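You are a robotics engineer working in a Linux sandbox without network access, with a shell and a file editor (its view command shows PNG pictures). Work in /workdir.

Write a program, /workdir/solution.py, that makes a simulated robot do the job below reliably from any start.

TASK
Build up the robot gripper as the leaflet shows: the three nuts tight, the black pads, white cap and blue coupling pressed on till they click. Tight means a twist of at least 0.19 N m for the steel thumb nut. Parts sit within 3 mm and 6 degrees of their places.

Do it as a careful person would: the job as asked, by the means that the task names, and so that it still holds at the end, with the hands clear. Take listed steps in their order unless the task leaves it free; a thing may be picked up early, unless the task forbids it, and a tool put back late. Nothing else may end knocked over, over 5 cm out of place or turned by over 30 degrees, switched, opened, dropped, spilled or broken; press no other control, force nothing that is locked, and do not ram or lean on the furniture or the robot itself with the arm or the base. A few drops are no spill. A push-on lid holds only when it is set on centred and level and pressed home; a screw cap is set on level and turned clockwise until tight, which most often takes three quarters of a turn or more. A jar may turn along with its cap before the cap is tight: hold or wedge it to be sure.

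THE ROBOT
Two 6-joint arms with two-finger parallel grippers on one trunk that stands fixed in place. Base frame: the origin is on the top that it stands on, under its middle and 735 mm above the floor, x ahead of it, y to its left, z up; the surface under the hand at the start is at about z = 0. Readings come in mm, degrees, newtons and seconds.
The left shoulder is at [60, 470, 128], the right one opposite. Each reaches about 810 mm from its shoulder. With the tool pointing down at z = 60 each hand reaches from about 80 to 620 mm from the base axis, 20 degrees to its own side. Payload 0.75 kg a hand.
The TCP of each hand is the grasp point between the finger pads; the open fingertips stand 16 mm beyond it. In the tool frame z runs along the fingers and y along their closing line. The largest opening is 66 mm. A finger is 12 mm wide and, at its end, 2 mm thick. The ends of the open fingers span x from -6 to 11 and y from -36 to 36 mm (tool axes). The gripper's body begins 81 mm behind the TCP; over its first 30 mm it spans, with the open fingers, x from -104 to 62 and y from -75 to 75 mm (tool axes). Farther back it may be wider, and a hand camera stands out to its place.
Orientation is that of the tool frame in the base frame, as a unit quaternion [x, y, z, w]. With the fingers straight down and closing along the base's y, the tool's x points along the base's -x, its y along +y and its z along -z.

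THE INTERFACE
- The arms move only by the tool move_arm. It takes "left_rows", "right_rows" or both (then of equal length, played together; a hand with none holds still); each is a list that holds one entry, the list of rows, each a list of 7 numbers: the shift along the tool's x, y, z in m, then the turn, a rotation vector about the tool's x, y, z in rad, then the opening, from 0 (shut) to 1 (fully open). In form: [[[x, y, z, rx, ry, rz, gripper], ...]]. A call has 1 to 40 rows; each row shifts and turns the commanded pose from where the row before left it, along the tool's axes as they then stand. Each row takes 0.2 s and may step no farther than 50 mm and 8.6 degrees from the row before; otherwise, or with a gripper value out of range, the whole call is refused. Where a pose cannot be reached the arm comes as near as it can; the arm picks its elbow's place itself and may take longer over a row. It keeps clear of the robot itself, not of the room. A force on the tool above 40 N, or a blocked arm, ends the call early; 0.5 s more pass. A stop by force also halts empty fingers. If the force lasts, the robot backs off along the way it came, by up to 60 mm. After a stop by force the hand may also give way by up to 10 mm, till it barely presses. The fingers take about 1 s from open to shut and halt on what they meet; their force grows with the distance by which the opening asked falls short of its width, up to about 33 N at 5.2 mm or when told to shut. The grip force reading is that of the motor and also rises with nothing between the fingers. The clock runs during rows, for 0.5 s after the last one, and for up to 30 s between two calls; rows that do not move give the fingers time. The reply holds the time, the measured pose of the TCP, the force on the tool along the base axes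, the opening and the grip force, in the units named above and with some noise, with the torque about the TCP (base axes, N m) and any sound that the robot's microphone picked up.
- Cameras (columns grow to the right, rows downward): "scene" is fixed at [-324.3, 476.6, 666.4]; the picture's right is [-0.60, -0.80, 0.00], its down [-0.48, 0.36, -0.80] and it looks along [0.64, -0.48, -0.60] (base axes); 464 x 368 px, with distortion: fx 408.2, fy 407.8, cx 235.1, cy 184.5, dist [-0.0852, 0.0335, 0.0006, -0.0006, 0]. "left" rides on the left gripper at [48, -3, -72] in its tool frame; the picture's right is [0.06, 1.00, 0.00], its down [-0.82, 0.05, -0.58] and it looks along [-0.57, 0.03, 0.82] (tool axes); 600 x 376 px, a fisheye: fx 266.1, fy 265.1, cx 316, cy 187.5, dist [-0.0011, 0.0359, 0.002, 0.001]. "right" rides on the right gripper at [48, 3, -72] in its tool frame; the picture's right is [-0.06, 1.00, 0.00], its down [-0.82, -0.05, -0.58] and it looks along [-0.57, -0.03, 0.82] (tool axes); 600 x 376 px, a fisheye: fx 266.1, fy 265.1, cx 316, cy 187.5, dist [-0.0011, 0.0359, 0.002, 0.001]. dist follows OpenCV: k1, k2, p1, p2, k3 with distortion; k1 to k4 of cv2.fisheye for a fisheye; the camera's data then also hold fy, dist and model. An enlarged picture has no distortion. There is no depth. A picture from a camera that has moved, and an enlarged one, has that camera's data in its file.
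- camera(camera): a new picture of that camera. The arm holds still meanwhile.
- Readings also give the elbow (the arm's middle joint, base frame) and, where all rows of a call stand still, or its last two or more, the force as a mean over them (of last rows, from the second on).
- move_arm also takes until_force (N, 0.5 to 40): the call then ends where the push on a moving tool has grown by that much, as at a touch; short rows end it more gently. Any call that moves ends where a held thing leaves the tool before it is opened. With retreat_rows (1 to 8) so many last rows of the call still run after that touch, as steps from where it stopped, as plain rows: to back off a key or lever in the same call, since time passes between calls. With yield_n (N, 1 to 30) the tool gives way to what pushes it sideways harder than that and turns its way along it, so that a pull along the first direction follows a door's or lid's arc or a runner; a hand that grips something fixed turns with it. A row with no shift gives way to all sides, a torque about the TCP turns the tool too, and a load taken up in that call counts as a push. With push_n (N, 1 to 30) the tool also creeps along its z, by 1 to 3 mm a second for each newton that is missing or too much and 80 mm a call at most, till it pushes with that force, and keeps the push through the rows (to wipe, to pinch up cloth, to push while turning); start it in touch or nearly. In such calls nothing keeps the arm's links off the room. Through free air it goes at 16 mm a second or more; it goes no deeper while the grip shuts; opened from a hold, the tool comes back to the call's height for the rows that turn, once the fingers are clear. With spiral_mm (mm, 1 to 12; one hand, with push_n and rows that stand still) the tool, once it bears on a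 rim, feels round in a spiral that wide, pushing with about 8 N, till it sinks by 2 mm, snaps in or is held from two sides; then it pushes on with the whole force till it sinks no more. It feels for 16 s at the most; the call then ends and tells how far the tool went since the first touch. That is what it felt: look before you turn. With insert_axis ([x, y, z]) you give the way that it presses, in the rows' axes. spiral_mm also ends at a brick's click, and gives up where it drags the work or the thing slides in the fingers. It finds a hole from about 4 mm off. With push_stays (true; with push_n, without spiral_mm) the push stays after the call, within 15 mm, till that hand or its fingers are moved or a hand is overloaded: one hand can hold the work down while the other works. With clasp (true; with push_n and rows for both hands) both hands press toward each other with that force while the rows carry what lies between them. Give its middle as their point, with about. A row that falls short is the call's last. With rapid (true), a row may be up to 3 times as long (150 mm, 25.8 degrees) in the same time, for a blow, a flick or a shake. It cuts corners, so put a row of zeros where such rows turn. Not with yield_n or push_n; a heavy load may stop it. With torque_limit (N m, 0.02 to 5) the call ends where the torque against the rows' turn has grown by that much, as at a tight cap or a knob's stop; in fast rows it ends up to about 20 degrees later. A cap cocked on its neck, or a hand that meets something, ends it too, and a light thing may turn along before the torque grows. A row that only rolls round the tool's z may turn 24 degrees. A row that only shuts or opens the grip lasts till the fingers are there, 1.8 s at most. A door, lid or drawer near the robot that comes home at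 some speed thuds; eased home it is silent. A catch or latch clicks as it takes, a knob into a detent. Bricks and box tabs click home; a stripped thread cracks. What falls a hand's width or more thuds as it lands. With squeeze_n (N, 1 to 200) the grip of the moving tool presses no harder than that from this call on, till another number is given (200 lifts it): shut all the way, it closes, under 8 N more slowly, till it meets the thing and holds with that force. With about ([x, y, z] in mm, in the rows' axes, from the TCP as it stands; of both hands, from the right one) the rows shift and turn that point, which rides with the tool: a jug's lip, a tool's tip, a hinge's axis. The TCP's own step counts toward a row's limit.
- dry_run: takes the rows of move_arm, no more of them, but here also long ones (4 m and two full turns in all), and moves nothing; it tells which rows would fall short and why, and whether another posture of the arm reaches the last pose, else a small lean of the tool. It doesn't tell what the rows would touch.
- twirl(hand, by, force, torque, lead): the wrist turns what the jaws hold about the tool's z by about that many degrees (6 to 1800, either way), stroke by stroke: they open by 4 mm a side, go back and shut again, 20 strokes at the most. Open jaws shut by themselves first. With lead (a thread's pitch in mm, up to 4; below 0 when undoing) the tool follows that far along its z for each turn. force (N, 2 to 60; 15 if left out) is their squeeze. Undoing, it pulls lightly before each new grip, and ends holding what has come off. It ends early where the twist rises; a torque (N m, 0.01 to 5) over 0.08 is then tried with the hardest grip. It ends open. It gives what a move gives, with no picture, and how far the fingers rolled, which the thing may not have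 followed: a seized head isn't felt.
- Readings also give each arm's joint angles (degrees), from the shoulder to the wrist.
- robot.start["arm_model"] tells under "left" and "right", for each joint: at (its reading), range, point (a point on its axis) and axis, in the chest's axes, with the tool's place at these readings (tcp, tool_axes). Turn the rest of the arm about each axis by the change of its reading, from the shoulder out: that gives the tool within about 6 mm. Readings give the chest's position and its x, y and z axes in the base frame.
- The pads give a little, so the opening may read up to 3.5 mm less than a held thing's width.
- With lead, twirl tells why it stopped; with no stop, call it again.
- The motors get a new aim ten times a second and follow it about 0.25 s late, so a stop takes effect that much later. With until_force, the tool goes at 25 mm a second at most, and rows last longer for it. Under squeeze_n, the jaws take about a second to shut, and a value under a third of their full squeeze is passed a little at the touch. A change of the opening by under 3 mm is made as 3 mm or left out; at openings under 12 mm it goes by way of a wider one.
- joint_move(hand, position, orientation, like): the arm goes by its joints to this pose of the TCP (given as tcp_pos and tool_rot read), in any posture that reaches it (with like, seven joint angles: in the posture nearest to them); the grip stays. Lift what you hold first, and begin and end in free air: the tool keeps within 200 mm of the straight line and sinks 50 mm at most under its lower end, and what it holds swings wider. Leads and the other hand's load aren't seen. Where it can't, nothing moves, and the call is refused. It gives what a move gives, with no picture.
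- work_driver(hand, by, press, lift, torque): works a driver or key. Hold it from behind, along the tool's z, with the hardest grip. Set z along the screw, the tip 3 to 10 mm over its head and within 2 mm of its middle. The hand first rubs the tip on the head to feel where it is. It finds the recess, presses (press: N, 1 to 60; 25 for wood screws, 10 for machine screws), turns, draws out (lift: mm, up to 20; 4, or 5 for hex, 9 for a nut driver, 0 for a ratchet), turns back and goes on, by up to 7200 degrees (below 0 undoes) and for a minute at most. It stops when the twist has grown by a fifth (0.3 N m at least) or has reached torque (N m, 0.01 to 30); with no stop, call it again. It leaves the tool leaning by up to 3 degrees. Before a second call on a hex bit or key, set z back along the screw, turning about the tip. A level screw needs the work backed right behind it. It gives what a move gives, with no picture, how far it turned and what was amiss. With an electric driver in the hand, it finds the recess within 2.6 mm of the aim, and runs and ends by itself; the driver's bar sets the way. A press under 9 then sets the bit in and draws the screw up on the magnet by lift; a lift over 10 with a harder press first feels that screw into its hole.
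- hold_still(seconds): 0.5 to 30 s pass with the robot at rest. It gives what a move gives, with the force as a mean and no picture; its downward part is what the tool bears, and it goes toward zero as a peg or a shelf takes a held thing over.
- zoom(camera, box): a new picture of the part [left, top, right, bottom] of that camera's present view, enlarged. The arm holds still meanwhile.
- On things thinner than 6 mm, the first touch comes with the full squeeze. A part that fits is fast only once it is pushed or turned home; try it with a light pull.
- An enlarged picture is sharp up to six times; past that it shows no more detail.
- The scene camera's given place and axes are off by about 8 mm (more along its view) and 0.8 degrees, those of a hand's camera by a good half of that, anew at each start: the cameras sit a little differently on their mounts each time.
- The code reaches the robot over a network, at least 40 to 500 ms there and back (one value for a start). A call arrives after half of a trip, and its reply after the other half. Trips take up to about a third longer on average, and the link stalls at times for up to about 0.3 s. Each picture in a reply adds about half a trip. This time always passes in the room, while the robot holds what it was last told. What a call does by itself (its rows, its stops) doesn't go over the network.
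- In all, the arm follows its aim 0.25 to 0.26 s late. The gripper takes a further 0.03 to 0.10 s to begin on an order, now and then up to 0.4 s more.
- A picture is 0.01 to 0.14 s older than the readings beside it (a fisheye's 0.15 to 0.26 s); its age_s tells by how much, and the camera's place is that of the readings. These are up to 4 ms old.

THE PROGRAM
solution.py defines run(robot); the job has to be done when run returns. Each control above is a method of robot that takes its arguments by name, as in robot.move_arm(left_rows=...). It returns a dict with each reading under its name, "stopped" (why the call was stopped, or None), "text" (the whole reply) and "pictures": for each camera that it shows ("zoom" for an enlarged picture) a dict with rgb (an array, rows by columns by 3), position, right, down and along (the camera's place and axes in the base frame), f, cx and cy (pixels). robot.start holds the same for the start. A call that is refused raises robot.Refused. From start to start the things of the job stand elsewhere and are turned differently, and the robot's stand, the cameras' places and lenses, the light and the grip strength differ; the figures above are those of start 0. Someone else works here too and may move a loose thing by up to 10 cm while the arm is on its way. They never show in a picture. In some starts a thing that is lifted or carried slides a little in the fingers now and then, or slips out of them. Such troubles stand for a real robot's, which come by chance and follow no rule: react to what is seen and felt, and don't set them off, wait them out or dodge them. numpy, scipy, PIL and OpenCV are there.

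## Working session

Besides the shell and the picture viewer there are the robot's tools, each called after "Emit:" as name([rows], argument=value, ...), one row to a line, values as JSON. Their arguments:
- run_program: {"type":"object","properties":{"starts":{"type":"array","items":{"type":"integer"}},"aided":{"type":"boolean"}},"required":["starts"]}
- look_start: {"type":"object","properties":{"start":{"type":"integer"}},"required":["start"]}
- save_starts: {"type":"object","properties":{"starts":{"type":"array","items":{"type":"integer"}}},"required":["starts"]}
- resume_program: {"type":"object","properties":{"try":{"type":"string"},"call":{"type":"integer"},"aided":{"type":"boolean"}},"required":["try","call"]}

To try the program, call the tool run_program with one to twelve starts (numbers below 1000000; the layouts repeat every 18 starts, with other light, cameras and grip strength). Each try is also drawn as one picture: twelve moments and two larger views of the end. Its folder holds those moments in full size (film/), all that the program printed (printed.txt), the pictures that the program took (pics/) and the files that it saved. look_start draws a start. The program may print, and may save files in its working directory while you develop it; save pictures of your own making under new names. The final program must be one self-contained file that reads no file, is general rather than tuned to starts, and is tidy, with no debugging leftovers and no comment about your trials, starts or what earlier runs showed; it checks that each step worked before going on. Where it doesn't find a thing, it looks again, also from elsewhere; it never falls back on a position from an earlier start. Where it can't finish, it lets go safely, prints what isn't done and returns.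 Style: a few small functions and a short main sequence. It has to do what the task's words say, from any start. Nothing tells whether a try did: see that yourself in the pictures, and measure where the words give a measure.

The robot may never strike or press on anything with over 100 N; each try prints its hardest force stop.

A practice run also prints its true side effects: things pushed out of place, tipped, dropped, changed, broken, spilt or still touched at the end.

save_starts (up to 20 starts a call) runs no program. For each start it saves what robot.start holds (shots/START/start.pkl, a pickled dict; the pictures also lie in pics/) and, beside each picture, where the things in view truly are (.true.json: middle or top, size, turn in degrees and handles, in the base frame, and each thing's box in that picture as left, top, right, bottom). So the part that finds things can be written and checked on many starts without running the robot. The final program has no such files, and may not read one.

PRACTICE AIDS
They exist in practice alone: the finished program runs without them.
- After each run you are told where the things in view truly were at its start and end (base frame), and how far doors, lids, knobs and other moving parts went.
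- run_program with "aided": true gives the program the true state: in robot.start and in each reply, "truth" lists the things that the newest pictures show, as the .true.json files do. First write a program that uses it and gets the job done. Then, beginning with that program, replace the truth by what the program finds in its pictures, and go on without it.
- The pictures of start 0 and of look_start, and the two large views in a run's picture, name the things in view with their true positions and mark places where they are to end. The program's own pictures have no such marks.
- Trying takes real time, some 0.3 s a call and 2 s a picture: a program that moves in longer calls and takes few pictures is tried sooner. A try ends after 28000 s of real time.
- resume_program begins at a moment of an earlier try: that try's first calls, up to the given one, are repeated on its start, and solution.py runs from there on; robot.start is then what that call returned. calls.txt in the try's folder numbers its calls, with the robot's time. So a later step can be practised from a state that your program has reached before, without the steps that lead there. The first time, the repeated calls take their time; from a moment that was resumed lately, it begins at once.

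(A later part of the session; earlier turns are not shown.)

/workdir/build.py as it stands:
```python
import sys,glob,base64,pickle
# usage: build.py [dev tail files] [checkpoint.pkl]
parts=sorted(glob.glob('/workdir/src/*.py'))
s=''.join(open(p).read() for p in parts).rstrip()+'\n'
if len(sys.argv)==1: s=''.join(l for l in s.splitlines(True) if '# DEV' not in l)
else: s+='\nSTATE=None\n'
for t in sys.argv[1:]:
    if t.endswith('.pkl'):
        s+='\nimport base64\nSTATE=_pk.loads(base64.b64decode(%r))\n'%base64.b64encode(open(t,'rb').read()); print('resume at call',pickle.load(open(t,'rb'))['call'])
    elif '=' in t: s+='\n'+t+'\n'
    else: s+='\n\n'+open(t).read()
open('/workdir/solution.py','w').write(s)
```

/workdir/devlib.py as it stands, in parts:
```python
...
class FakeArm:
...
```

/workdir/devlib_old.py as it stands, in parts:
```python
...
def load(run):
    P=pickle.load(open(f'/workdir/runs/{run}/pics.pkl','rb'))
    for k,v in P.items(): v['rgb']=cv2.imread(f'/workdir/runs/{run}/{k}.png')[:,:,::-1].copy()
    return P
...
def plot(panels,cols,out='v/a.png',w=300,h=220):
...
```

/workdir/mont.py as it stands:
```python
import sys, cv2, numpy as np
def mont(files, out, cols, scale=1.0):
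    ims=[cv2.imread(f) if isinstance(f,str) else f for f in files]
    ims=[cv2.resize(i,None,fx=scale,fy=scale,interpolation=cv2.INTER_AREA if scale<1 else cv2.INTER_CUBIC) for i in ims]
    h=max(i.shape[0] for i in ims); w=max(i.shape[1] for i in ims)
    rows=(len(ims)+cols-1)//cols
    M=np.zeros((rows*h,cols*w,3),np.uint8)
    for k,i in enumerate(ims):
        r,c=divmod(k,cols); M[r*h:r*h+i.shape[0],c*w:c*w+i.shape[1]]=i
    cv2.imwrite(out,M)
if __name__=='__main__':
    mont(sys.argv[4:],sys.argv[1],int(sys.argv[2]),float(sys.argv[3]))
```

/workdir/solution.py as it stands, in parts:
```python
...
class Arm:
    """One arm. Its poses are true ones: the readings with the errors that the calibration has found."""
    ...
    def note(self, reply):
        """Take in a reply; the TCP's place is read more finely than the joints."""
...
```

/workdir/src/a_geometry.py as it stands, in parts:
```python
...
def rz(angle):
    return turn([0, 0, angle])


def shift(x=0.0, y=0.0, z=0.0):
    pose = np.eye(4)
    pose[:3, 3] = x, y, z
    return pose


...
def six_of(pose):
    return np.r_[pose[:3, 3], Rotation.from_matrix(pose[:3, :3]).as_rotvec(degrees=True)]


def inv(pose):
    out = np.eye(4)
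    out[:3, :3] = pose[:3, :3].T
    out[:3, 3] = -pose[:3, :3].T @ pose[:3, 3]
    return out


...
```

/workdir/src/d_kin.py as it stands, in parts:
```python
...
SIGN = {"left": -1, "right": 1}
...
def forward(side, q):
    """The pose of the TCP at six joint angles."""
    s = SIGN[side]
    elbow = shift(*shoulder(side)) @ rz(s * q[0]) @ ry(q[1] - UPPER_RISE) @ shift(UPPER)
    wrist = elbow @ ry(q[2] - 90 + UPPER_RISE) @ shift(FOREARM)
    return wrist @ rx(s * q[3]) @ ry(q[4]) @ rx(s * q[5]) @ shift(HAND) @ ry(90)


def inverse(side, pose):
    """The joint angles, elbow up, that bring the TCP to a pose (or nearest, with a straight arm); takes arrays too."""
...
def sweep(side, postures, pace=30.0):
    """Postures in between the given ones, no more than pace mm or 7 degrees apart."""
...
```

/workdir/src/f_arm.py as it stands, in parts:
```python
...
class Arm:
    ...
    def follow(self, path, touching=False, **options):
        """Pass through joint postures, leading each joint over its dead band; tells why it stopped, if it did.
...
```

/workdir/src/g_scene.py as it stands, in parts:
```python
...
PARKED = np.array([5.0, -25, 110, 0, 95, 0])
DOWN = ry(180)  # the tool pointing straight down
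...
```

```bash
cd /workdir && grep -v -E "patch|calib " runs/014_start0/log.txt | cut -c1-190
```

```text
[36] body True [289.9  -20.8   56.3    0.     0.     1.19]
[54] errors right [ 0.   -0.16 -0.19  2.82  0.07  0.91 -1.65 -1.74 12.49  0.21  0.12 -0.11] [276.96 -13.36  56.22   0.     0.     0.81]
[69] errors left [ 0.04  0.01 -0.21 -0.81  0.33  1.09  1.48 -4.04  6.92 -0.16  0.24 -0.12] [285.6  -17.89  56.37   0.     0.    -0.05]
[69] calibrated True
[69] cork (256.0, -232.0) (144.0, 96.0) 0.8142144680023193 0.04878048780487805
[69] cork (260.0, 454.0) (164.0, 104.0) 0.7631981372833252 0.23728813559322035
[69] [3, 3, 3, 3, 1, 1, 1, 1, 3]
[69] CHECKPOINT 0 t 151.0 117.9 cpu 32
[69] == base jaw 1 [218.81  97.78  23.08] left cost 32 g27 w24 take 1 tilt 0 open 12 put 4 tilt 0 open 12
[71]     seen base jaw 0.8 [220.37  99.12  21.63] moved [ 1.99  0.47  1.46 -0.04  0.02 -0.08] left cost 32 g27 w24 take 1 tilt 0 open 12 put 4 tilt 0 open 12
[72]       reach [0.18 0.01 1.19] 0.33
[73]     closer 0.83 [ 0.22  0.19 -0.07 -0.12 -0.21 -0.11]
[74]       reach [-0.14  0.29 -0.79] 0.05
[75]     closer 0.8 [ 0.17  0.32  0.26  0.05 -0.08 -0.07]
[76]       reach [ 0.2  -0.38  0.26] 0.25
[77]     shut 23.4 of 24 33.2 held [ 0.2  -0.35  0.26  0.15 -0.05 -0.19]
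[80]     body [ 0.42 -0.28  0.01  0.03  0.17  0.03] 0.88
[80]     held [(array([-0.71,  0.03, -0.8 , -0.27,  2.05, -0.14]), 0.82), (array([-0.58,  0.09, -1.36, -0.44,  2.06, -0.3 ]), 0.81)]
[80]     off [ 1.46 -2.03 14.89 -0.85 -2.32  0.11]
[81]       reach [-0.72  1.21 -0.58] 0.41
[82]       reach [-0.8   0.12 -2.  ] 0.37
[83]       reach [-0.52 -0.09 -0.43] 0.35
[84]       reach [ 0.25  0.12 -0.19] 0.21
[85]     body [ 0.28 -0.36  0.03 -0.07  0.21  0.15] 0.9
[85]     held [(array([ 0.08,  0.1 , -0.44, -0.26,  0.04, -0.08]), 0.82), (array([ 0.41,  0.18, -0.6 ,  0.88,  1.38, -0.33]), 0.74)]
[85]     off [ 0.07  0.15  2.77 -0.03 -0.2  -0.16]
[85] CHECKPOINT 0h t 192.1 117.9 cpu 36
[86]     lower 8.0 [ 0.68  0.11 -1.33 -0.11 -0.13  0.27] [3.0, -2.9, 2.8] 0
[87]     lower 0.0 [ 1.28 -0.07  0.56 -0.25 -0.09  0.4 ] [1.7, -1.3, 4.3] 0
[88]     lower -0.5 [ 1.28 -0.07  1.06 -0.25 -0.09  0.4 ] [1.9, -0.4, 5.1] 0
[88]   short 1.0624520350712388
[89]     body [-0.09  0.52  0.02 -0.01  0.26  0.02] 0.89
[89]     held [(array([ 0.02, -0.02, -0.21,  0.08, -0.1 , -0.1 ]), 0.79), (array([-0.29, -0.15,  1.13,  0.15,  0.28,  0.47]), 0.77)]
[92]     body [-0.34 -0.27  0.47  0.04  0.16  0.27] 0.89
[92]     inspect [ 0.22 -0.15 -2.46  0.87 -0.42 -0.55] 0.81
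[92] CHECKPOINT 1 t 200.5 117.9 cpu 37
[92] == base jaw 2 [117.25  68.5   22.31] left cost 29 g27 w24 take 0 tilt 0 open 12 put 2 tilt 0 open 12
[94]     seen base jaw 0.78 [118.63  69.23  22.87] moved [ 0.17  1.56 -0.56  0.   -0.03 -0.2 ] left cost 29 g27 w24 take 0 tilt 0 open 12 put 2 tilt 0 open 12
[95]       reach [1.12 0.33 0.67] 0.58
[96]     closer 0.79 [-0.74  0.48  1.86 -0.13  0.09  0.19]
[97]       reach [-0.54 -0.52  0.51] 0.28
[98]       reach [ 0.71  0.17 -0.39] 0.22
[99]       reach [ 0.06  0.21 -0.61] 0.21
[100]     closer 0.78 [ 0.07 -0.14  1.02 -0.08  0.05 -0.28]
[101]       reach [-0.29 -0.98  0.1 ] 0.25
[102]       reach [ 0.27  1.48 -0.86] 0.48
[103]       reach [-0.46 -0.14  0.41] 0.22
[104]     shut 23.4 of 24 32.4 held [-0.07  0.53  0.42  0.19  0.08 -0.09]
[107]     body [ 0.3   0.61 -0.37  0.16 -0.02 -0.29] 0.86
[107]     held [(array([-0.27,  0.12, -0.61,  0.04,  2.01,  0.08]), 0.8), (array([-0.25,  0.12, -0.69,  0.05,  2.05,  0.07]), 0.79)]
[107]     off [-2.61  0.51 11.78  1.24 -1.85  0.3 ]
[108]       reach [-2.24 -0.5  -1.67] 0.21
[109]       reach [ 0.18  2.48 -0.86] 0.54
[110]       reach [ 0.57 -0.2  -0.68] 0.25
[111]       reach [-0.33  0.27 -0.2 ] 0.44
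[112]       reach [ 0.53 -1.    0.61] 0.45
[113]     body [-0.07 -0.31  0.22  0.19  0.08 -0.1 ] 0.86
[113]     held [(array([ 0.05, -0.02, -0.19,  0.07,  0.2 ,  0.01]), 0.77), (array([ 0.07, -0.02, -0.26,  0.15,  0.23, -0.  ]), 0.77)]
[113]     off [-0.77 -0.04  2.63 -0.22  0.21 -0.13]
[114]       reach [ 0.38 -0.01  1.43] 0.08
[115]       reach [-0.29 -1.1  -0.19] 0.42
[116]       reach [ 0.28  1.55 -0.05] 0.27
[117]       reach [ 0.93 -0.07  0.94] 0.16
[118]       reach [ 0.44 -1.19 -0.29] 0.35
[119]     body [ 0.19  0.27 -0.02  0.2   0.02 -0.02] 0.86
[119]     held [(array([ 0.22, -0.01,  0.01,  0.12,  1.63,  0.05]), 0.72), (array([ 0.01, -0.01, -0.04,  0.15,  0.01, -0.01]), 0.78)]
[119]     off [-1.38  0.61  2.51  0.37  0.25  0.14]
[120]       reach [-2.17  0.51 -0.15] 0.5
[121]       reach [0.48 0.64 0.26] 0.26
[122]       reach [ 0.57 -0.56  0.33] 0.2
[123]       reach [-1.14  0.41 -1.05] 0.57
[124]       reach [0.8  1.1  0.63] 0.57
[125]     body [-0.08  0.11  0.05  0.18  0.03  0.07] 0.87
[125]     held [(array([ 0.  ,  0.03,  0.07, -0.14, -0.08,  0.04]), 0.8), (array([ 0.  ,  0.03,  0.07, -0.15, -0.08,  0.04]), 0.8)]
[125]     off [ 0.39 -1.4   2.99  0.28 -0.09  0.22]
[126]       reach [-0.43 -2.08  0.78] 0.53
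[127]       reach [ 0.49 -0.52  1.  ] 0.22
[128]       reach [ 0.36  0.6  -0.2 ] 0.25
[129]       reach [-0.41  0.14 -0.78] 0.37
[130]       reach [-0.88  1.45 -0.48] 0.37
[131]     body [-0.18 -0.01 -0.09  0.15  0.01 -0.11] 0.87
[131]     held [(array([-0.  , -0.02, -0.04, -0.01,  0.07, -0.02]), 0.8), (array([ 0.02, -0.02, -0.14,  0.08,  0.09, -0.05]), 0.8)]
[131]     off [ 1.63 -0.    2.23 -0.03 -0.46  0.06]
[132]       reach [-0.13  0.23  0.42] 0.12
[132] CHECKPOINT 1h t 251.0 117.9 cpu 42
[133]     lower 8.0 [-3.09 -0.18  2.87  0.36  0.7   0.04] [0.5, -0.7, 4.7] 0
[134]     lower 0.0 [-4.83  0.14  8.15  0.42  1.17  0.02] [-1.2, 1.8, 9.5] 0
[134]   short 8.648296938623297
[135]     body [ 0.25  0.06 -0.17  0.2   0.11  0.01] 0.86
[135]     held [(array([ 0.15, -0.25,  1.34,  0.18, -4.89,  0.93]), 0.68), (array([ 0.05,  0.1 ,  0.24, -1.23, -5.74, -0.09]), 0.76)]
[138]     body [-0.54 -0.66 -0.4  -0.03  0.01 -0.26] 0.82
[138]     inspect [-0.06 -0.11  8.18  0.29  0.67 -1.56] 0.53
[138] CHECKPOINT 2 t 258.3 117.9 cpu 42
[138] == base jaw 3 [120.76 292.5   23.33] left cost 47 g27 w24 take 16 tilt 0 open 12 put 4 tilt 0 open 12
[140]     seen base jaw 0.77 [122.56 292.99  21.97] moved [-0.49  1.84  1.37 -0.13  0.11 -1.13] left cost 47 g27 w24 take 16 tilt 0 open 12 put 4 tilt 0 open 12
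[141]       reach [ 0.31  1.65 -3.14] 0.72
[142]       reach [-0.04  1.12  0.64] 0.31
[143]     closer 0.79 [-0.66  0.43 -0.13 -0.06  0.09  0.08]
[144]       reach [ 0.48 -1.06 -0.52] 0.36
[145]       reach [ 0.56 -1.62  1.81] 0.92
[146]       reach [-0.2  1.4 -2.5] 0.68
[147]       reach [0.37 0.89 0.47] 0.2
[148]       reach [-0.95  1.18 -1.7 ] 0.59
[149]     closer 0.79 [-0.25  0.07  0.25 -0.08  0.01 -0.  ]
[150]       reach [ 1.76 -2.19  1.87] 0.33
[151]       reach [-0.37  1.49 -1.11] 0.18
[152]       reach [-1.8   0.86 -1.11] 0.42
[153]     shut 23.4 of 24 32.7 held [-1.63  1.07 -1.12  0.01 -0.18  0.38]
[156]     body [ 0.4   0.33 -0.56  0.21 -0.16  0.08] 0.81
[156]     held [(array([-0.57,  0.07,  0.69, -0.39,  0.57,  0.24]), 0.81), (array([-0.35,  0.1 , -0.29, -0.3 ,  0.67, -0.3 ]), 0.81)]
[156]     off [-0.98  1.54  3.17 -1.36 -0.33 -0.12]
[157]       reach [ 0.17 -0.17 -5.57] 0.57
[158]       reach [-1.28  2.53 -0.89] 0.79
[159]       reach [ 2.46 -2.03  3.01] 1.04
[160]       reach [-2.43 -0.9   4.32] 0.42
[161]       reach [ 1.85 -0.5   1.  ] 0.54
[162]     body [ 0.19  0.02 -0.51  0.22 -0.17  0.02] 0.81
[162]     held [(array([ 0.14,  0.18, -0.79,  0.63,  0.47, -0.04]), 0.81), (array([-0.09,  0.1 , -1.29,  0.95,  1.94, -0.26]), 0.8)]
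[162]     off [-0.09  1.7   4.24  0.78 -0.99  0.1 ]
[163]       reach [-1.68  1.12 -1.54] 0.55
[164]       reach [ 1.96 -1.37  0.94] 0.41
[165]       reach [ 0.84  0.87 -6.04] 0.55
[166]       reach [-0.75  1.26  1.53] 0.47
[167]       reach [-0.3  -1.78  2.55] 0.53
[168]     body [ 0.52 -0.45 -1.    0.08 -0.23  0.03] 0.8
[168]     held [(array([ 0.14, -0.11, -0.47, -0.43,  0.63, -0.42]), 0.83), (array([-0.67, -0.07,  0.6 , -0.84,  0.46,  0.5 ]), 0.83)]
[168]     off [ 1.9  -0.09  5.91 -0.03 -0.66  0.45]
[169]       reach [ 0.85  1.95 -3.47] 0.47
[170]       reach [-2.71 -0.74  2.7 ] 0.5
[171]       reach [-0.08  0.16 -3.67] 0.18
[172]       reach [1.42 0.93 1.73] 0.22
[173]       reach [-1.52 -2.2   3.72] 0.41
[174]     body [-0.6   0.57 -0.17  0.19 -0.13  0.07] 0.79
[174]     held [(array([-0.08, -0.02,  0.18,  0.41, -0.27,  0.08]), 0.84), (array([-0.11,  0.02,  0.32,  0.82, -0.37,  0.25]), 0.83)]
[174]     off [ 2.68  0.67  5.26  0.81 -0.06 -0.31]
[175]       reach [ 1.82  1.46 -0.16] 0.28
[176]       reach [-1.92 -0.37 -2.47] 0.24
[177]       reach [2.68 1.68 1.04] 0.33
[178]       reach [-2.47 -1.71  0.43] 0.32
[179]       reach [ 1.48  0.72 -3.85] 0.33
[180]     body [-0.82 -0.2   0.15  0.12  0.07  1.28] 0.71
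[180]     held [(array([-0.14,  0.02, -0.12,  0.49,  0.73, -0.09]), 0.82), (array([-0.13, -0.  , -0.1 ,  0.69,  0.73, -0.16]), 0.83)]
[180]     off [-1.81  0.52 -1.72  0.66 -0.26 -1.13]
[181]       reach [-1.73  0.7   4.86] 0.63
[182]       reach [ 2.64 -1.01 -0.04] 0.28
[183]       reach [-2.59 -1.62 -3.03] 0.26
[184]       reach [ 1.99  1.25 -2.13] 0.19
[185]       reach [-0.98  0.71  4.67] 0.17
[185] CHECKPOINT 2h t 316.4 117.9 cpu 47
[186]     lower 8.0 [ 1.19  0.37  2.36  0.2  -0.46 -0.18] [1.8, -1.7, -2.7] 0
[187]     lower 0.0 [ 1.66  0.55  6.96  0.37 -0.73 -0.2 ] [3.3, -12.8, 6.1] 0
[187]   short 7.462515727610999
[188]     body [ 0.8   0.   -0.77 -0.08 -0.03 -0.38] 0.73
[188]     held [(array([ 0.04, -0.44,  0.17,  0.02, -0.12,  0.05]), 0.78), (array([ 0.06, -0.05,  0.36, -0.16, -0.67,  1.12]), 0.84)]
[191]     body [-0.2  -0.09 -0.21  0.21 -0.09 -0.91] 0.75
[191]     inspect [ 0.12 -0.14 -1.75 -0.55 -0.47  0.41] 0.84
[191] CHECKPOINT 3 t 324.2 117.9 cpu 47
```

```bash
cd /workdir && for r in 007_start0 008_start0 009_start0 010_start1; do echo "== $r"; ls runs/$r; wc -l runs/$r/calls.txt; done; cat t6.py | head -30; sed -n '/^def run/,$p' runs/008_start0/solution.py | head -40; sed -n '/^def run/,$p' runs/009_start0/solution.py | head -40
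```

```text
== 007_start0
calls.txt
film
film.png
left0.png
left1.png
left10.png
left11.png
left12.png
left13.png
left14.png
left15.png
left16.png
left17.png
left18.png
left19.png
left2.png
left20.png
left21.png
left22.png
left23.png
left24.png
left25.png
left3.png
left4.png
left5.png
left6.png
left7.png
left8.png
left9.png
pics
pics.pkl
printed.txt
right0.png
right1.png
right10.png
right11.png
right12.png
right13.png
right14.png
right15.png
right16.png
right17.png
right18.png
right19.png
right2.png
right20.png
right21.png
right22.png
right23.png
right24.png
right25.png
right3.png
right4.png
right5.png
right6.png
right7.png
right8.png
right9.png
solution.py
117 runs/007_start0/calls.txt
== 008_start0
L.pkl
calls.txt
film
film.png
left100.png
left15.png
left30.png
left60.png
log.txt
pics
pics.pkl
printed.txt
right100.png
right15.png
right30.png
right60.png
solution.py
68 runs/008_start0/calls.txt
== 009_start0
L.pkl
calls.txt
film
film.png
pics
printed.txt
solution.py
277 runs/009_start0/calls.txt
== 010_start1
L.pkl
calls.txt
film
film.png
pics
printed.txt
solution.py
217 runs/010_start1/calls.txt
exec(open('devlib.py').read())
D=pickle.load(open('cal2.pkl','rb'))
def lever(side,q):
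    out=[]
    for j in range(6):
        d=np.zeros(6); d[j]=0.01
        a,b=forward(side,q+d),forward(side,q-d)
        f=lambda T,z,x=0:apply(T,[x,0,z])[2]
        out.append([-(f(a,-200)-f(b,-200))/np.radians(0.02)/500,-(f(a,-100)-f(a,-200)-f(b,-100)+f(b,-200))/np.radians(0.02)/100,-(f(a,-100,-100)-f(a,-100)-f(b,-100,-100)+f(b,-100))/np.radians(0.02)/100])
    return np.array(out)
for r in D: r['g']=lever(r['side'],r['q'])
runs=sorted({r['run'] for r in D})
def solve(nf,feat,name,extra=None):
    # x: per run body(3)+2*12 ; global: H, scale, feats
    def model(x,r):
        i=runs.index(r['run']); y=x[i*27:i*27+27]; a=y[3:15] if r['side']=='right' else y[15:27]; G=x[81:]
        O=r['obs'].copy(); O[:3,3]*=1+G[1]/100
        return six_of(inv(shift(y[0],y[1],G[0])@rz(y[2]))@forward(r['side'],r['q']+a[:6]+feat(r,G[2:]))@MOUNT[r['side']]@nudge(a[6:])@O)
    x=np.r_[np.tile(np.r_[285,-20,0,np.zeros(24)],3),56,0,np.zeros(nf)]
    pr=np.r_[np.tile(np.r_[0,0,0,np.tile([1,1,1,.3,.6,.6,.25,.25,.12,1.5,1.5,1.5],2)],3),0,0,np.ones(nf)*.3]
    for it in range(4):
        E=np.array([model(x,r) for r in D]); J=np.zeros((len(D),6,len(x)))
        for n,r in enumerate(D):
            i=runs.index(r['run']); o=3 if r['side']=='right' else 15
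            for k in [*range(i*27,i*27+3),*range(i*27+o,i*27+o+12),*range(81,len(x))]:
                d=np.zeros(len(x)); d[k]=1e-3; J[n,:,k]=(model(x+d,r)-E[n])/1e-3
        w=np.array([3,3,3,7,7,7.])[None]*np.ones((len(D),1))
        if it>1: w=w/np.sqrt(1+((E*w)**2).sum(1,keepdims=True)/12)
        A=np.vstack([(J*w[...,None]).reshape(-1,len(x)),np.diag(pr)]); x=x-np.linalg.lstsq(A,np.r_[(E*w).ravel(),pr*x],rcond=None)[0]
    E=np.array([model(x,r) for r in D])
def run(robot):
    a=Arm(robot,'right'); b=Arm(robot,'left')
    log=open('log.txt','w')
    for arm in (a,b):
        s=1 if arm is a else -1
        arm.go([200,-330*s if s>0 else 200,130],down(s*20))
        for g in (1,0.6,0.3,0.15):
            arm.go(arm.cp,g=g,still=4)
            keep(f'{arm.side}{int(g*100)}',robot.zoom(camera=arm.side,box=[196,40,436,280]),arm)
    b.go([250,300,200],down(),g=1)
    rng=np.random.default_rng(0)
    arm=a; L=[]
    def send(poses):
        rows=[]
        for p,R in poses:
            rows+=arm.rows(p,R,0.5); arm.cp,arm.cR=p,R
        rows=[[float(v) for v in r] for r in rows]
        arm.r=robot.move_arm(right_rows=[rows])
        L.append(dict(mode=mode,poses=poses,r={k:v for k,v in arm.r.items() if k.startswith('right')}))
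    arm.go([270,-40,150],down(50),g=0.5)
    for k in range(48):
        mode=k%6
        p=np.array([270,-40,140])+rng.uniform(-25,25,3); R=down(50+rng.uniform(-20,20))
        q=ik('right',p,R,None)
        if mode==0: send([(p,R)])
        elif mode==1: send([(p,R)]*8)
        else:
            A=np.array([0.4,0.7,0.7,0.7,0.7,0.7])*(1 if mode<4 else 1.6)
            n=1 if mode%2==0 else 2
            seq=[(p,R)]
            for i,f in enumerate([1,-.85,.7,-.58,.46,-.35,.25,-.15]): seq+=[fk('right',q+A*f)]*n
            send(seq+[(p,R)])
    pickle.dump(L,open('L.pkl','wb'))
def run(robot):
    a=Arm(robot,'right'); b=Arm(robot,'left'); L=[]
    b.go([250,300,200],down())
    for arm,p0,yaw in ((a,[290,-30,130],50),(b,[290,30,130],-50),(a,[300,-300,100],20)):
        arm.go(p0,down(yaw),g=0.5,still=2)
        q0=ik(arm.side,arm.cp,arm.cR,None)
        for k in range(90):
            tri=lambda per,ph:(2/np.pi)*np.arcsin(np.sin(2*np.pi*k/per+ph))
            q=q0+np.array([0.5*tri(36,0),2.0*tri(60,0),1.8*tri(44,0),0.8*tri(32,0),1.4*tri(40,0),1.4*tri(36,0)])
            arm.go(*fk(arm.side,q))
            L.append(dict(side=arm.side,q=q,r={k:v for k,v in arm.r.items() if k.startswith(arm.side)}))
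        arm.go([250,300 if arm is b else -300,200],down())
    pickle.dump(L,open('L.pkl','wb'))
```

```bash
cd /workdir && sed -n '/^def run/,$p' runs/010_start1/solution.py | head -30; cat > t21.py <<'E'
exec(open('devlib.py').read())
L=pickle.load(open('runs/009_start0/L.pkl','rb')); P=[]
for b in range(3):
    S=L[b*90:b*90+90]; side=S[0]['side']
    C=np.array([s['q'] for s in S]); R=[]
    for s in S:
        a=FakeArm(side); a.clicks=0; Arm.note(a,dict(s['r'],text='')); R.append(a.read)
    R=np.array(R)
    for j in range(6): P.append((f'{side} j{j}',[(C[:,j]-C[0,j],R[:,j]-C[0,j])]))
plot(P,6,w=250,h=250)
print(L[0]['r'])
E
python3 t21.py
```

```text
def run(robot):
    a=Arm(robot,'right'); b=Arm(robot,'left'); L=[]
    try: print(open('/workdir/mont.py').read()[:20])
    except Exception as e: print(e)
    b.go([250,300,200],down())
    arm=a; p0=np.array([290,-30,135.]); M=rz(62)
    arm.go(p0+[0,0,40],down(50),g=0.5); arm.go(p0)
    for ax,amp in ((0,4),(1,5)):
        for k in range(70):
            tri=(2/np.pi)*np.arcsin(np.sin(2*np.pi*k/56))
            arm.go(p0+M[:,ax]*amp*tri); L.append(dict(c=arm.cp,r={k:v for k,v in arm.r.items() if k.startswith(arm.side)}))
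        arm.go(p0)
    arm.go(p0+[0,0,70]); arm.go(p0+[0,0,35])
    for k in range(70):
        arm.go(p0+[0,0,35-0.5*k]); L.append(dict(c=arm.cp,r={k:v for k,v in arm.r.items() if k.startswith(arm.side)}))
    pickle.dump(L,open('L.pkl','wb'))
{'right_tcp_pos': [289.3, -31.6, 131.0], 'right_tool_rot': [-0.421, 0.907, -0.004, -0.003], 'right_force': [-3.1, -6.6, 0.2], 'right_mean force': [-3.21, -6.08, -0.89], 'right_moment': [-0.17, 0.18, -0.01], 'right_grip_width': 33.0, 'right_grasp_force': 0.0, 'right_joint angles': [62.5, 29.2, 0.0, 66.6, -0.2, 84.9, 12.6], 'right_elbow': [151.9, -293.8, 361.0], "right joints allow a turn about the tool's z of": [160.0, -180.0]}
```

View /workdir/v/a.png

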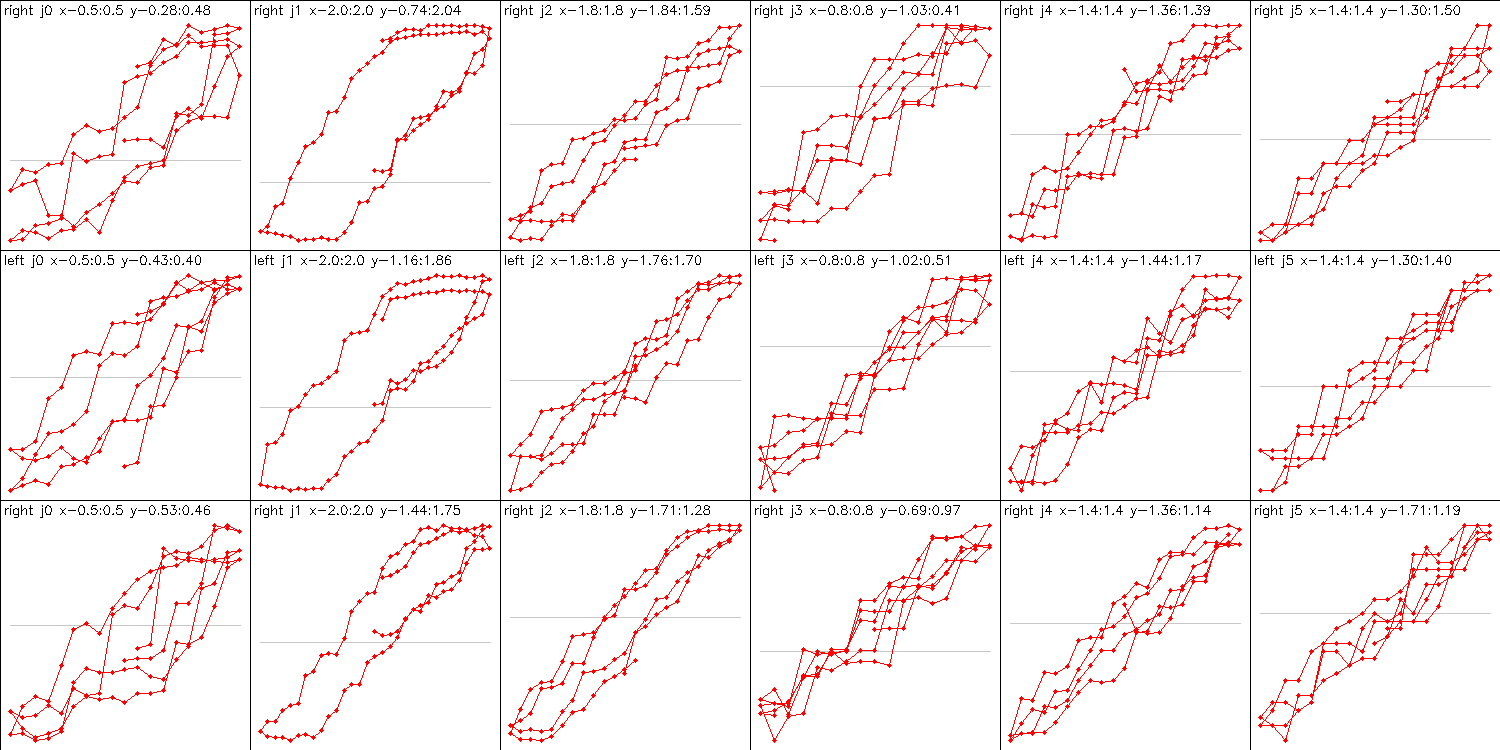

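```bash
cd /workdir && cat > t22.py <<'E'
exec(open('devlib.py').read())
L=pickle.load(open('runs/010_start1/L.pkl','rb')); P=[]; M=rz(62)[:3,:3]
for b in range(3):
    S=L[b*70:b*70+70]
    C=np.array([s['c'] for s in S]); R=np.array([s['r']['right_tcp_pos'] for s in S]); Q=np.array([np.delete(s['r']['right_joint angles'],2) for s in S])
    C,R=(C-C[0])@M,(R-C[0])@M; k=np.arange(70)
    for j in range(3): P.append((f'b{b} ax{j}',[(k,R[:,j]-(C[:,j] if b==2 else 0)),(k,C[:,j]*(b<2))]))
    P.append(('joints',[(k,Q[:,j]-Q[0,j]-(np.polyval(np.polyfit(k,Q[:,j]-Q[0,j],2),k) if b==2 else 0)) for j in range(6)]))
plot(P,4,w=380,h=280)
E
python3 t22.py
```

```text
(no output)
```

View /workdir/v/a.png

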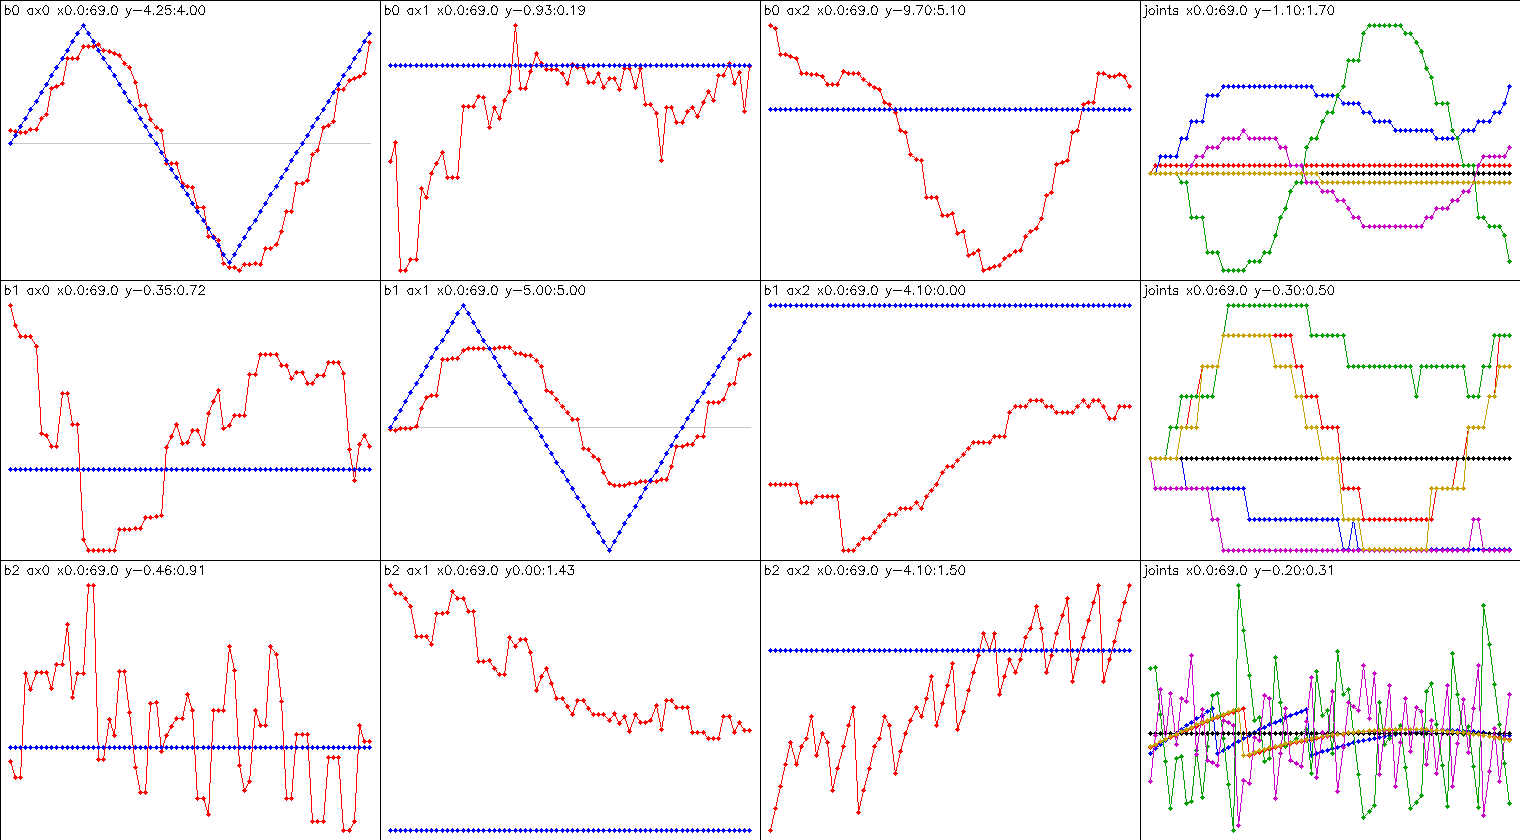

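```bash
cd /workdir && cat > x3.py <<'E'
def run(robot):
    L=[]; arms={s:Arm(robot,s) for s in SIGN}
    for side,p in (('left',[260,-60,130]),('right',[300,-30,130])):
        arm=arms[side]; cmd=[arm.read.copy()]
        def send(path,tag):
            rows=[]
            for q in path:
                st=six_of(inv(forward(side,cmd[0]))@forward(side,q)); cmd[0]=np.array(q)
                rows.append([*(st[:3]/1000).tolist(),*np.radians(st[3:]).tolist(),0.5])
            r=robot.move_arm(**{side+'_rows':[rows]}); arm.note(r)
            L.append(dict(side=side,tag=tag,cmd=cmd[0].copy(),read=arm.read.copy(),F=np.r_[r[side+'_force'],r[side+'_moment']],t=r['t'],tcp=r[side+'_tcp_pos']))
            return r
        q0=inverse(side,shift(*p)@rz(-60 if side=='left' else 60)@DOWN); home=cmd[0].copy()
        if side=='left':
            o=arms['right']; o.follow(sweep('right',[o.joints,PARKED])); 
        r=send(sweep(side,[cmd[0],q0]),'go'); print(r['text'])
        for k in range(10): send([q0],'still')
        for j in range(5):
            e=np.eye(6)[j]
            send([q0-e,q0-2.5*e],'pre'); send([q0-1.5*e,q0-0.8*e,q0-0.5*e],'pre')
            for k in range(20): send([q0+e*(-0.5+0.05*(k+1))],f'stair{j}')
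            for k in range(8): send([cmd[0]+e*0.06*(i+1) for i in range(5)],f'ramp{j}')
            send([q0+e,q0],'pre')
        send(sweep(side,[q0,PARKED]),'go')
        if side=='left': arms['right'].note(r:=robot.hold_still(seconds=0.5))
    _pk.dump(L,open('L.pkl','wb'))
E
python3 build.py log.py x3.py
```

```text
(no output)
```

Emit:
run_program(starts=[0])

```text
start 0: the program ran to its end; ended at 386 s after 336 calls; force stops 0; side effects: none; picture: runs/015_start0/film.png
truly, at the start (base frame, mm): base jaw middle [220.0, 97.0, 24.0], turned 54.0 degrees; brass dowel middle [421.0, 1.0, 11.0], turned -7.0 degrees; gripper finger middle [338.0, 81.0, 8.0], turned 155.0 degrees; base jaw middle [118.0, 67.0, 24.0], turned 112.0 degrees; brass dowel middle [414.0, -269.0, 11.0], turned 69.0 degrees; gripper finger middle [134.0, 195.0, 8.0], turned 8.0 degrees; base jaw middle [123.0, 291.0, 24.0], turned 121.0 degrees; brass dowel middle [401.0, -82.0, 11.0], turned -19.0 degrees; gripper finger middle [289.0, 229.0, 8.0], turned -119.0 degrees; ejector spring middle [406.0, 132.0, 13.0], turned 19.0 degrees; ejector star middle [482.0, 225.0, 4.0], turned 20.0 degrees; steel thumb nut middle [342.0, -416.0, 8.0], turned 156.0 degrees; grip pad middle [432.0, -189.0, 8.0], turned 59.0 degrees; steel thumb nut middle [448.0, -361.0, 8.0], turned 74.0 degrees; grip pad middle [351.0, -350.0, 8.0], turned -129.0 degrees; steel thumb nut middle [343.0, -165.0, 8.0], turned 56.0 degrees
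truly, at the end (base frame, mm): base jaw middle [220.0, 97.0, 24.0], turned 54.0 degrees; brass dowel middle [421.0, 1.0, 11.0], turned -7.0 degrees; gripper finger middle [338.0, 81.0, 8.0], turned 155.0 degrees; base jaw middle [118.0, 67.0, 24.0], turned 112.0 degrees; brass dowel middle [414.0, -269.0, 11.0], turned 69.0 degrees; gripper finger middle [134.0, 195.0, 8.0], turned 8.0 degrees; base jaw middle [123.0, 291.0, 24.0], turned 121.0 degrees; brass dowel middle [401.0, -82.0, 11.0], turned -19.0 degrees; gripper finger middle [289.0, 229.0, 8.0], turned -119.0 degrees; ejector spring middle [406.0, 132.0, 13.0], turned 19.0 degrees; ejector star middle [482.0, 225.0, 4.0], turned 20.0 degrees; steel thumb nut middle [342.0, -416.0, 8.0], turned 156.0 degrees; grip pad middle [432.0, -189.0, 8.0], turned 59.0 degrees; steel thumb nut middle [448.0, -361.0, 8.0], turned 74.0 degrees; grip pad middle [351.0, -350.0, 8.0], turned -129.0 degrees; steel thumb nut middle [343.0, -165.0, 8.0], turned 56.0 degrees
t: 5.5
left_tcp_pos: [260.3, -60.0, 131.8]
left_tool_rot: [0.499, 0.867, 0.003, 0.001]
left_force: [-3.4, 10.4, -4.0]
left_moment: [-0.09, -0.03, 0.03]
left_grip_width: 33.0
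left_grasp_force: 0.1
left_joint angles: [69.4, 53.2, 0.0, 23.1, -0.4, 103.9, 9.5]
left_elbow: [156.9, 211.9, 260.1]
right_tcp_pos: [283.2, -450.1, 250.9]
right_tool_rot: [-0.043, 0.999, 0.005, 0.002]
right_force: [4.3, 0.3, 2.6]
right_moment: [-0.01, 0.18, 0.0]
right_grip_width: 66.0
right_grasp_force: 0.1
right_joint angles: [4.6, -25.6, 0.0, 110.6, 0.6, 94.7, -0.3]
right_elbow: [-14.9, -476.0, 424.2]
left joints allow a turn about the tool's z of: [180.0, -160.0]
chest position: [0.0, -0.0, 128.1]
chest axes: [[1.0, 0.0, 0.0], [0.0, 1.0, 0.0], [0.0, 0.0, 1.0]]
t: 200.0
left_tcp_pos: [281.3, 445.8, 250.1]
left_tool_rot: [0.043, 0.999, -0.005, -0.001]
left_force: [4.9, -0.9, 3.4]
left_moment: [0.03, 0.14, 0.01]
left_grip_width: 33.0
left_grasp_force: 0.0
left_joint angles: [5.7, -25.5, 0.0, 110.7, 0.6, 95.0, 0.8]
left_elbow: [-15.0, 477.1, 423.9]
right_tcp_pos: [298.7, -32.9, 129.5]
right_tool_rot: [-0.502, 0.865, -0.008, -0.005]
right_force: [-4.8, -8.1, -1.2]
right_moment: [-0.17, 0.15, -0.02]
right_grip_width: 33.0
right_grasp_force: 0.0
right_joint angles: [61.5, 30.3, 0.0, 65.1, -0.5, 85.6, 1.4]
right_elbow: [156.9, -292.0, 357.1]
right joints allow a turn about the tool's z of: [170.0, -170.0]
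chest position: [0.0, -0.0, 128.1]
chest axes: [[1.0, 0.0, 0.0], [0.0, 1.0, 0.0], [0.0, 0.0, 1.0]]
```

```bash
cd /workdir && cat > t23.py <<'E'
exec(open('devlib.py').read())
L=pickle.load(open('runs/015_start0/L.pkl','rb')); P=[]
def tau(side,q,F):
    T=forward(side,q); out=[]
    for j in range(6):
        D=forward(side,q+np.eye(6)[j]*0.01); w=Rotation.from_matrix(D[:3,:3]@T[:3,:3].T).as_rotvec()
        out.append(((D[:3,3]-T[:3,3])/1000@F[:3]+w@F[3:])/np.radians(0.01))
    return np.array(out)
for side in SIGN:
    S=[l for l in L if l['side']==side]
    print(side,'still',np.ptp([l['tcp'] for l in S if l['tag']=='still'],axis=0))
    E=np.array([l['read']-l['cmd'] for l in S[1:-1]]); T=np.array([tau(side,l['read'],l['F']) for l in S[1:-1]])
    for j in range(6):
        c=np.polyfit(E[:,j],T[:,j],1); print(j,'Nm/deg',c,'res',(T[:,j]-np.polyval(c,E[:,j])).std().round(3))
    for row in (0,1):
      for j in range(5):
        A=[l for l in S if l['tag'] in(f'stair{j}',f'ramp{j}')]; k=np.arange(len(A))
        E=np.array([l['read']-l['cmd'] for l in A]); T=np.array([tau(side,l['read'],l['F']) for l in A])
        P.append((f'{side} j{j}',[(k,E[:,i]-(i!=j)*E[0,i]) for i in range(5)]) if row==0 else ('tau',[(k,T[:,j])]))
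plot(P,5,w=305,h=240)
E
python3 t23.py
```

```text
left still [0.4 0.2 0.1]
0 Nm/deg [-0.  0.] res 0.288
1 Nm/deg [ 0.   -0.07] res 0.941
2 Nm/deg [-0.11 -0.8 ] res 1.46
3 Nm/deg [0.22 0.1 ] res 0.102
4 Nm/deg [ 0.35 -1.19] res 1.562
5 Nm/deg [ 0. -0.] res 0.025
right still [1.1 1.2 0.2]
0 Nm/deg [ 0.12 -0.01] res 0.244
1 Nm/deg [ 0.3 -0.3] res 0.779
2 Nm/deg [1.19 1.06] res 1.41
3 Nm/deg [0.07 0.05] res 0.108
4 Nm/deg [ 0.86 -0.59] res 1.054
5 Nm/deg [0.04 0.  ] res 0.023
```

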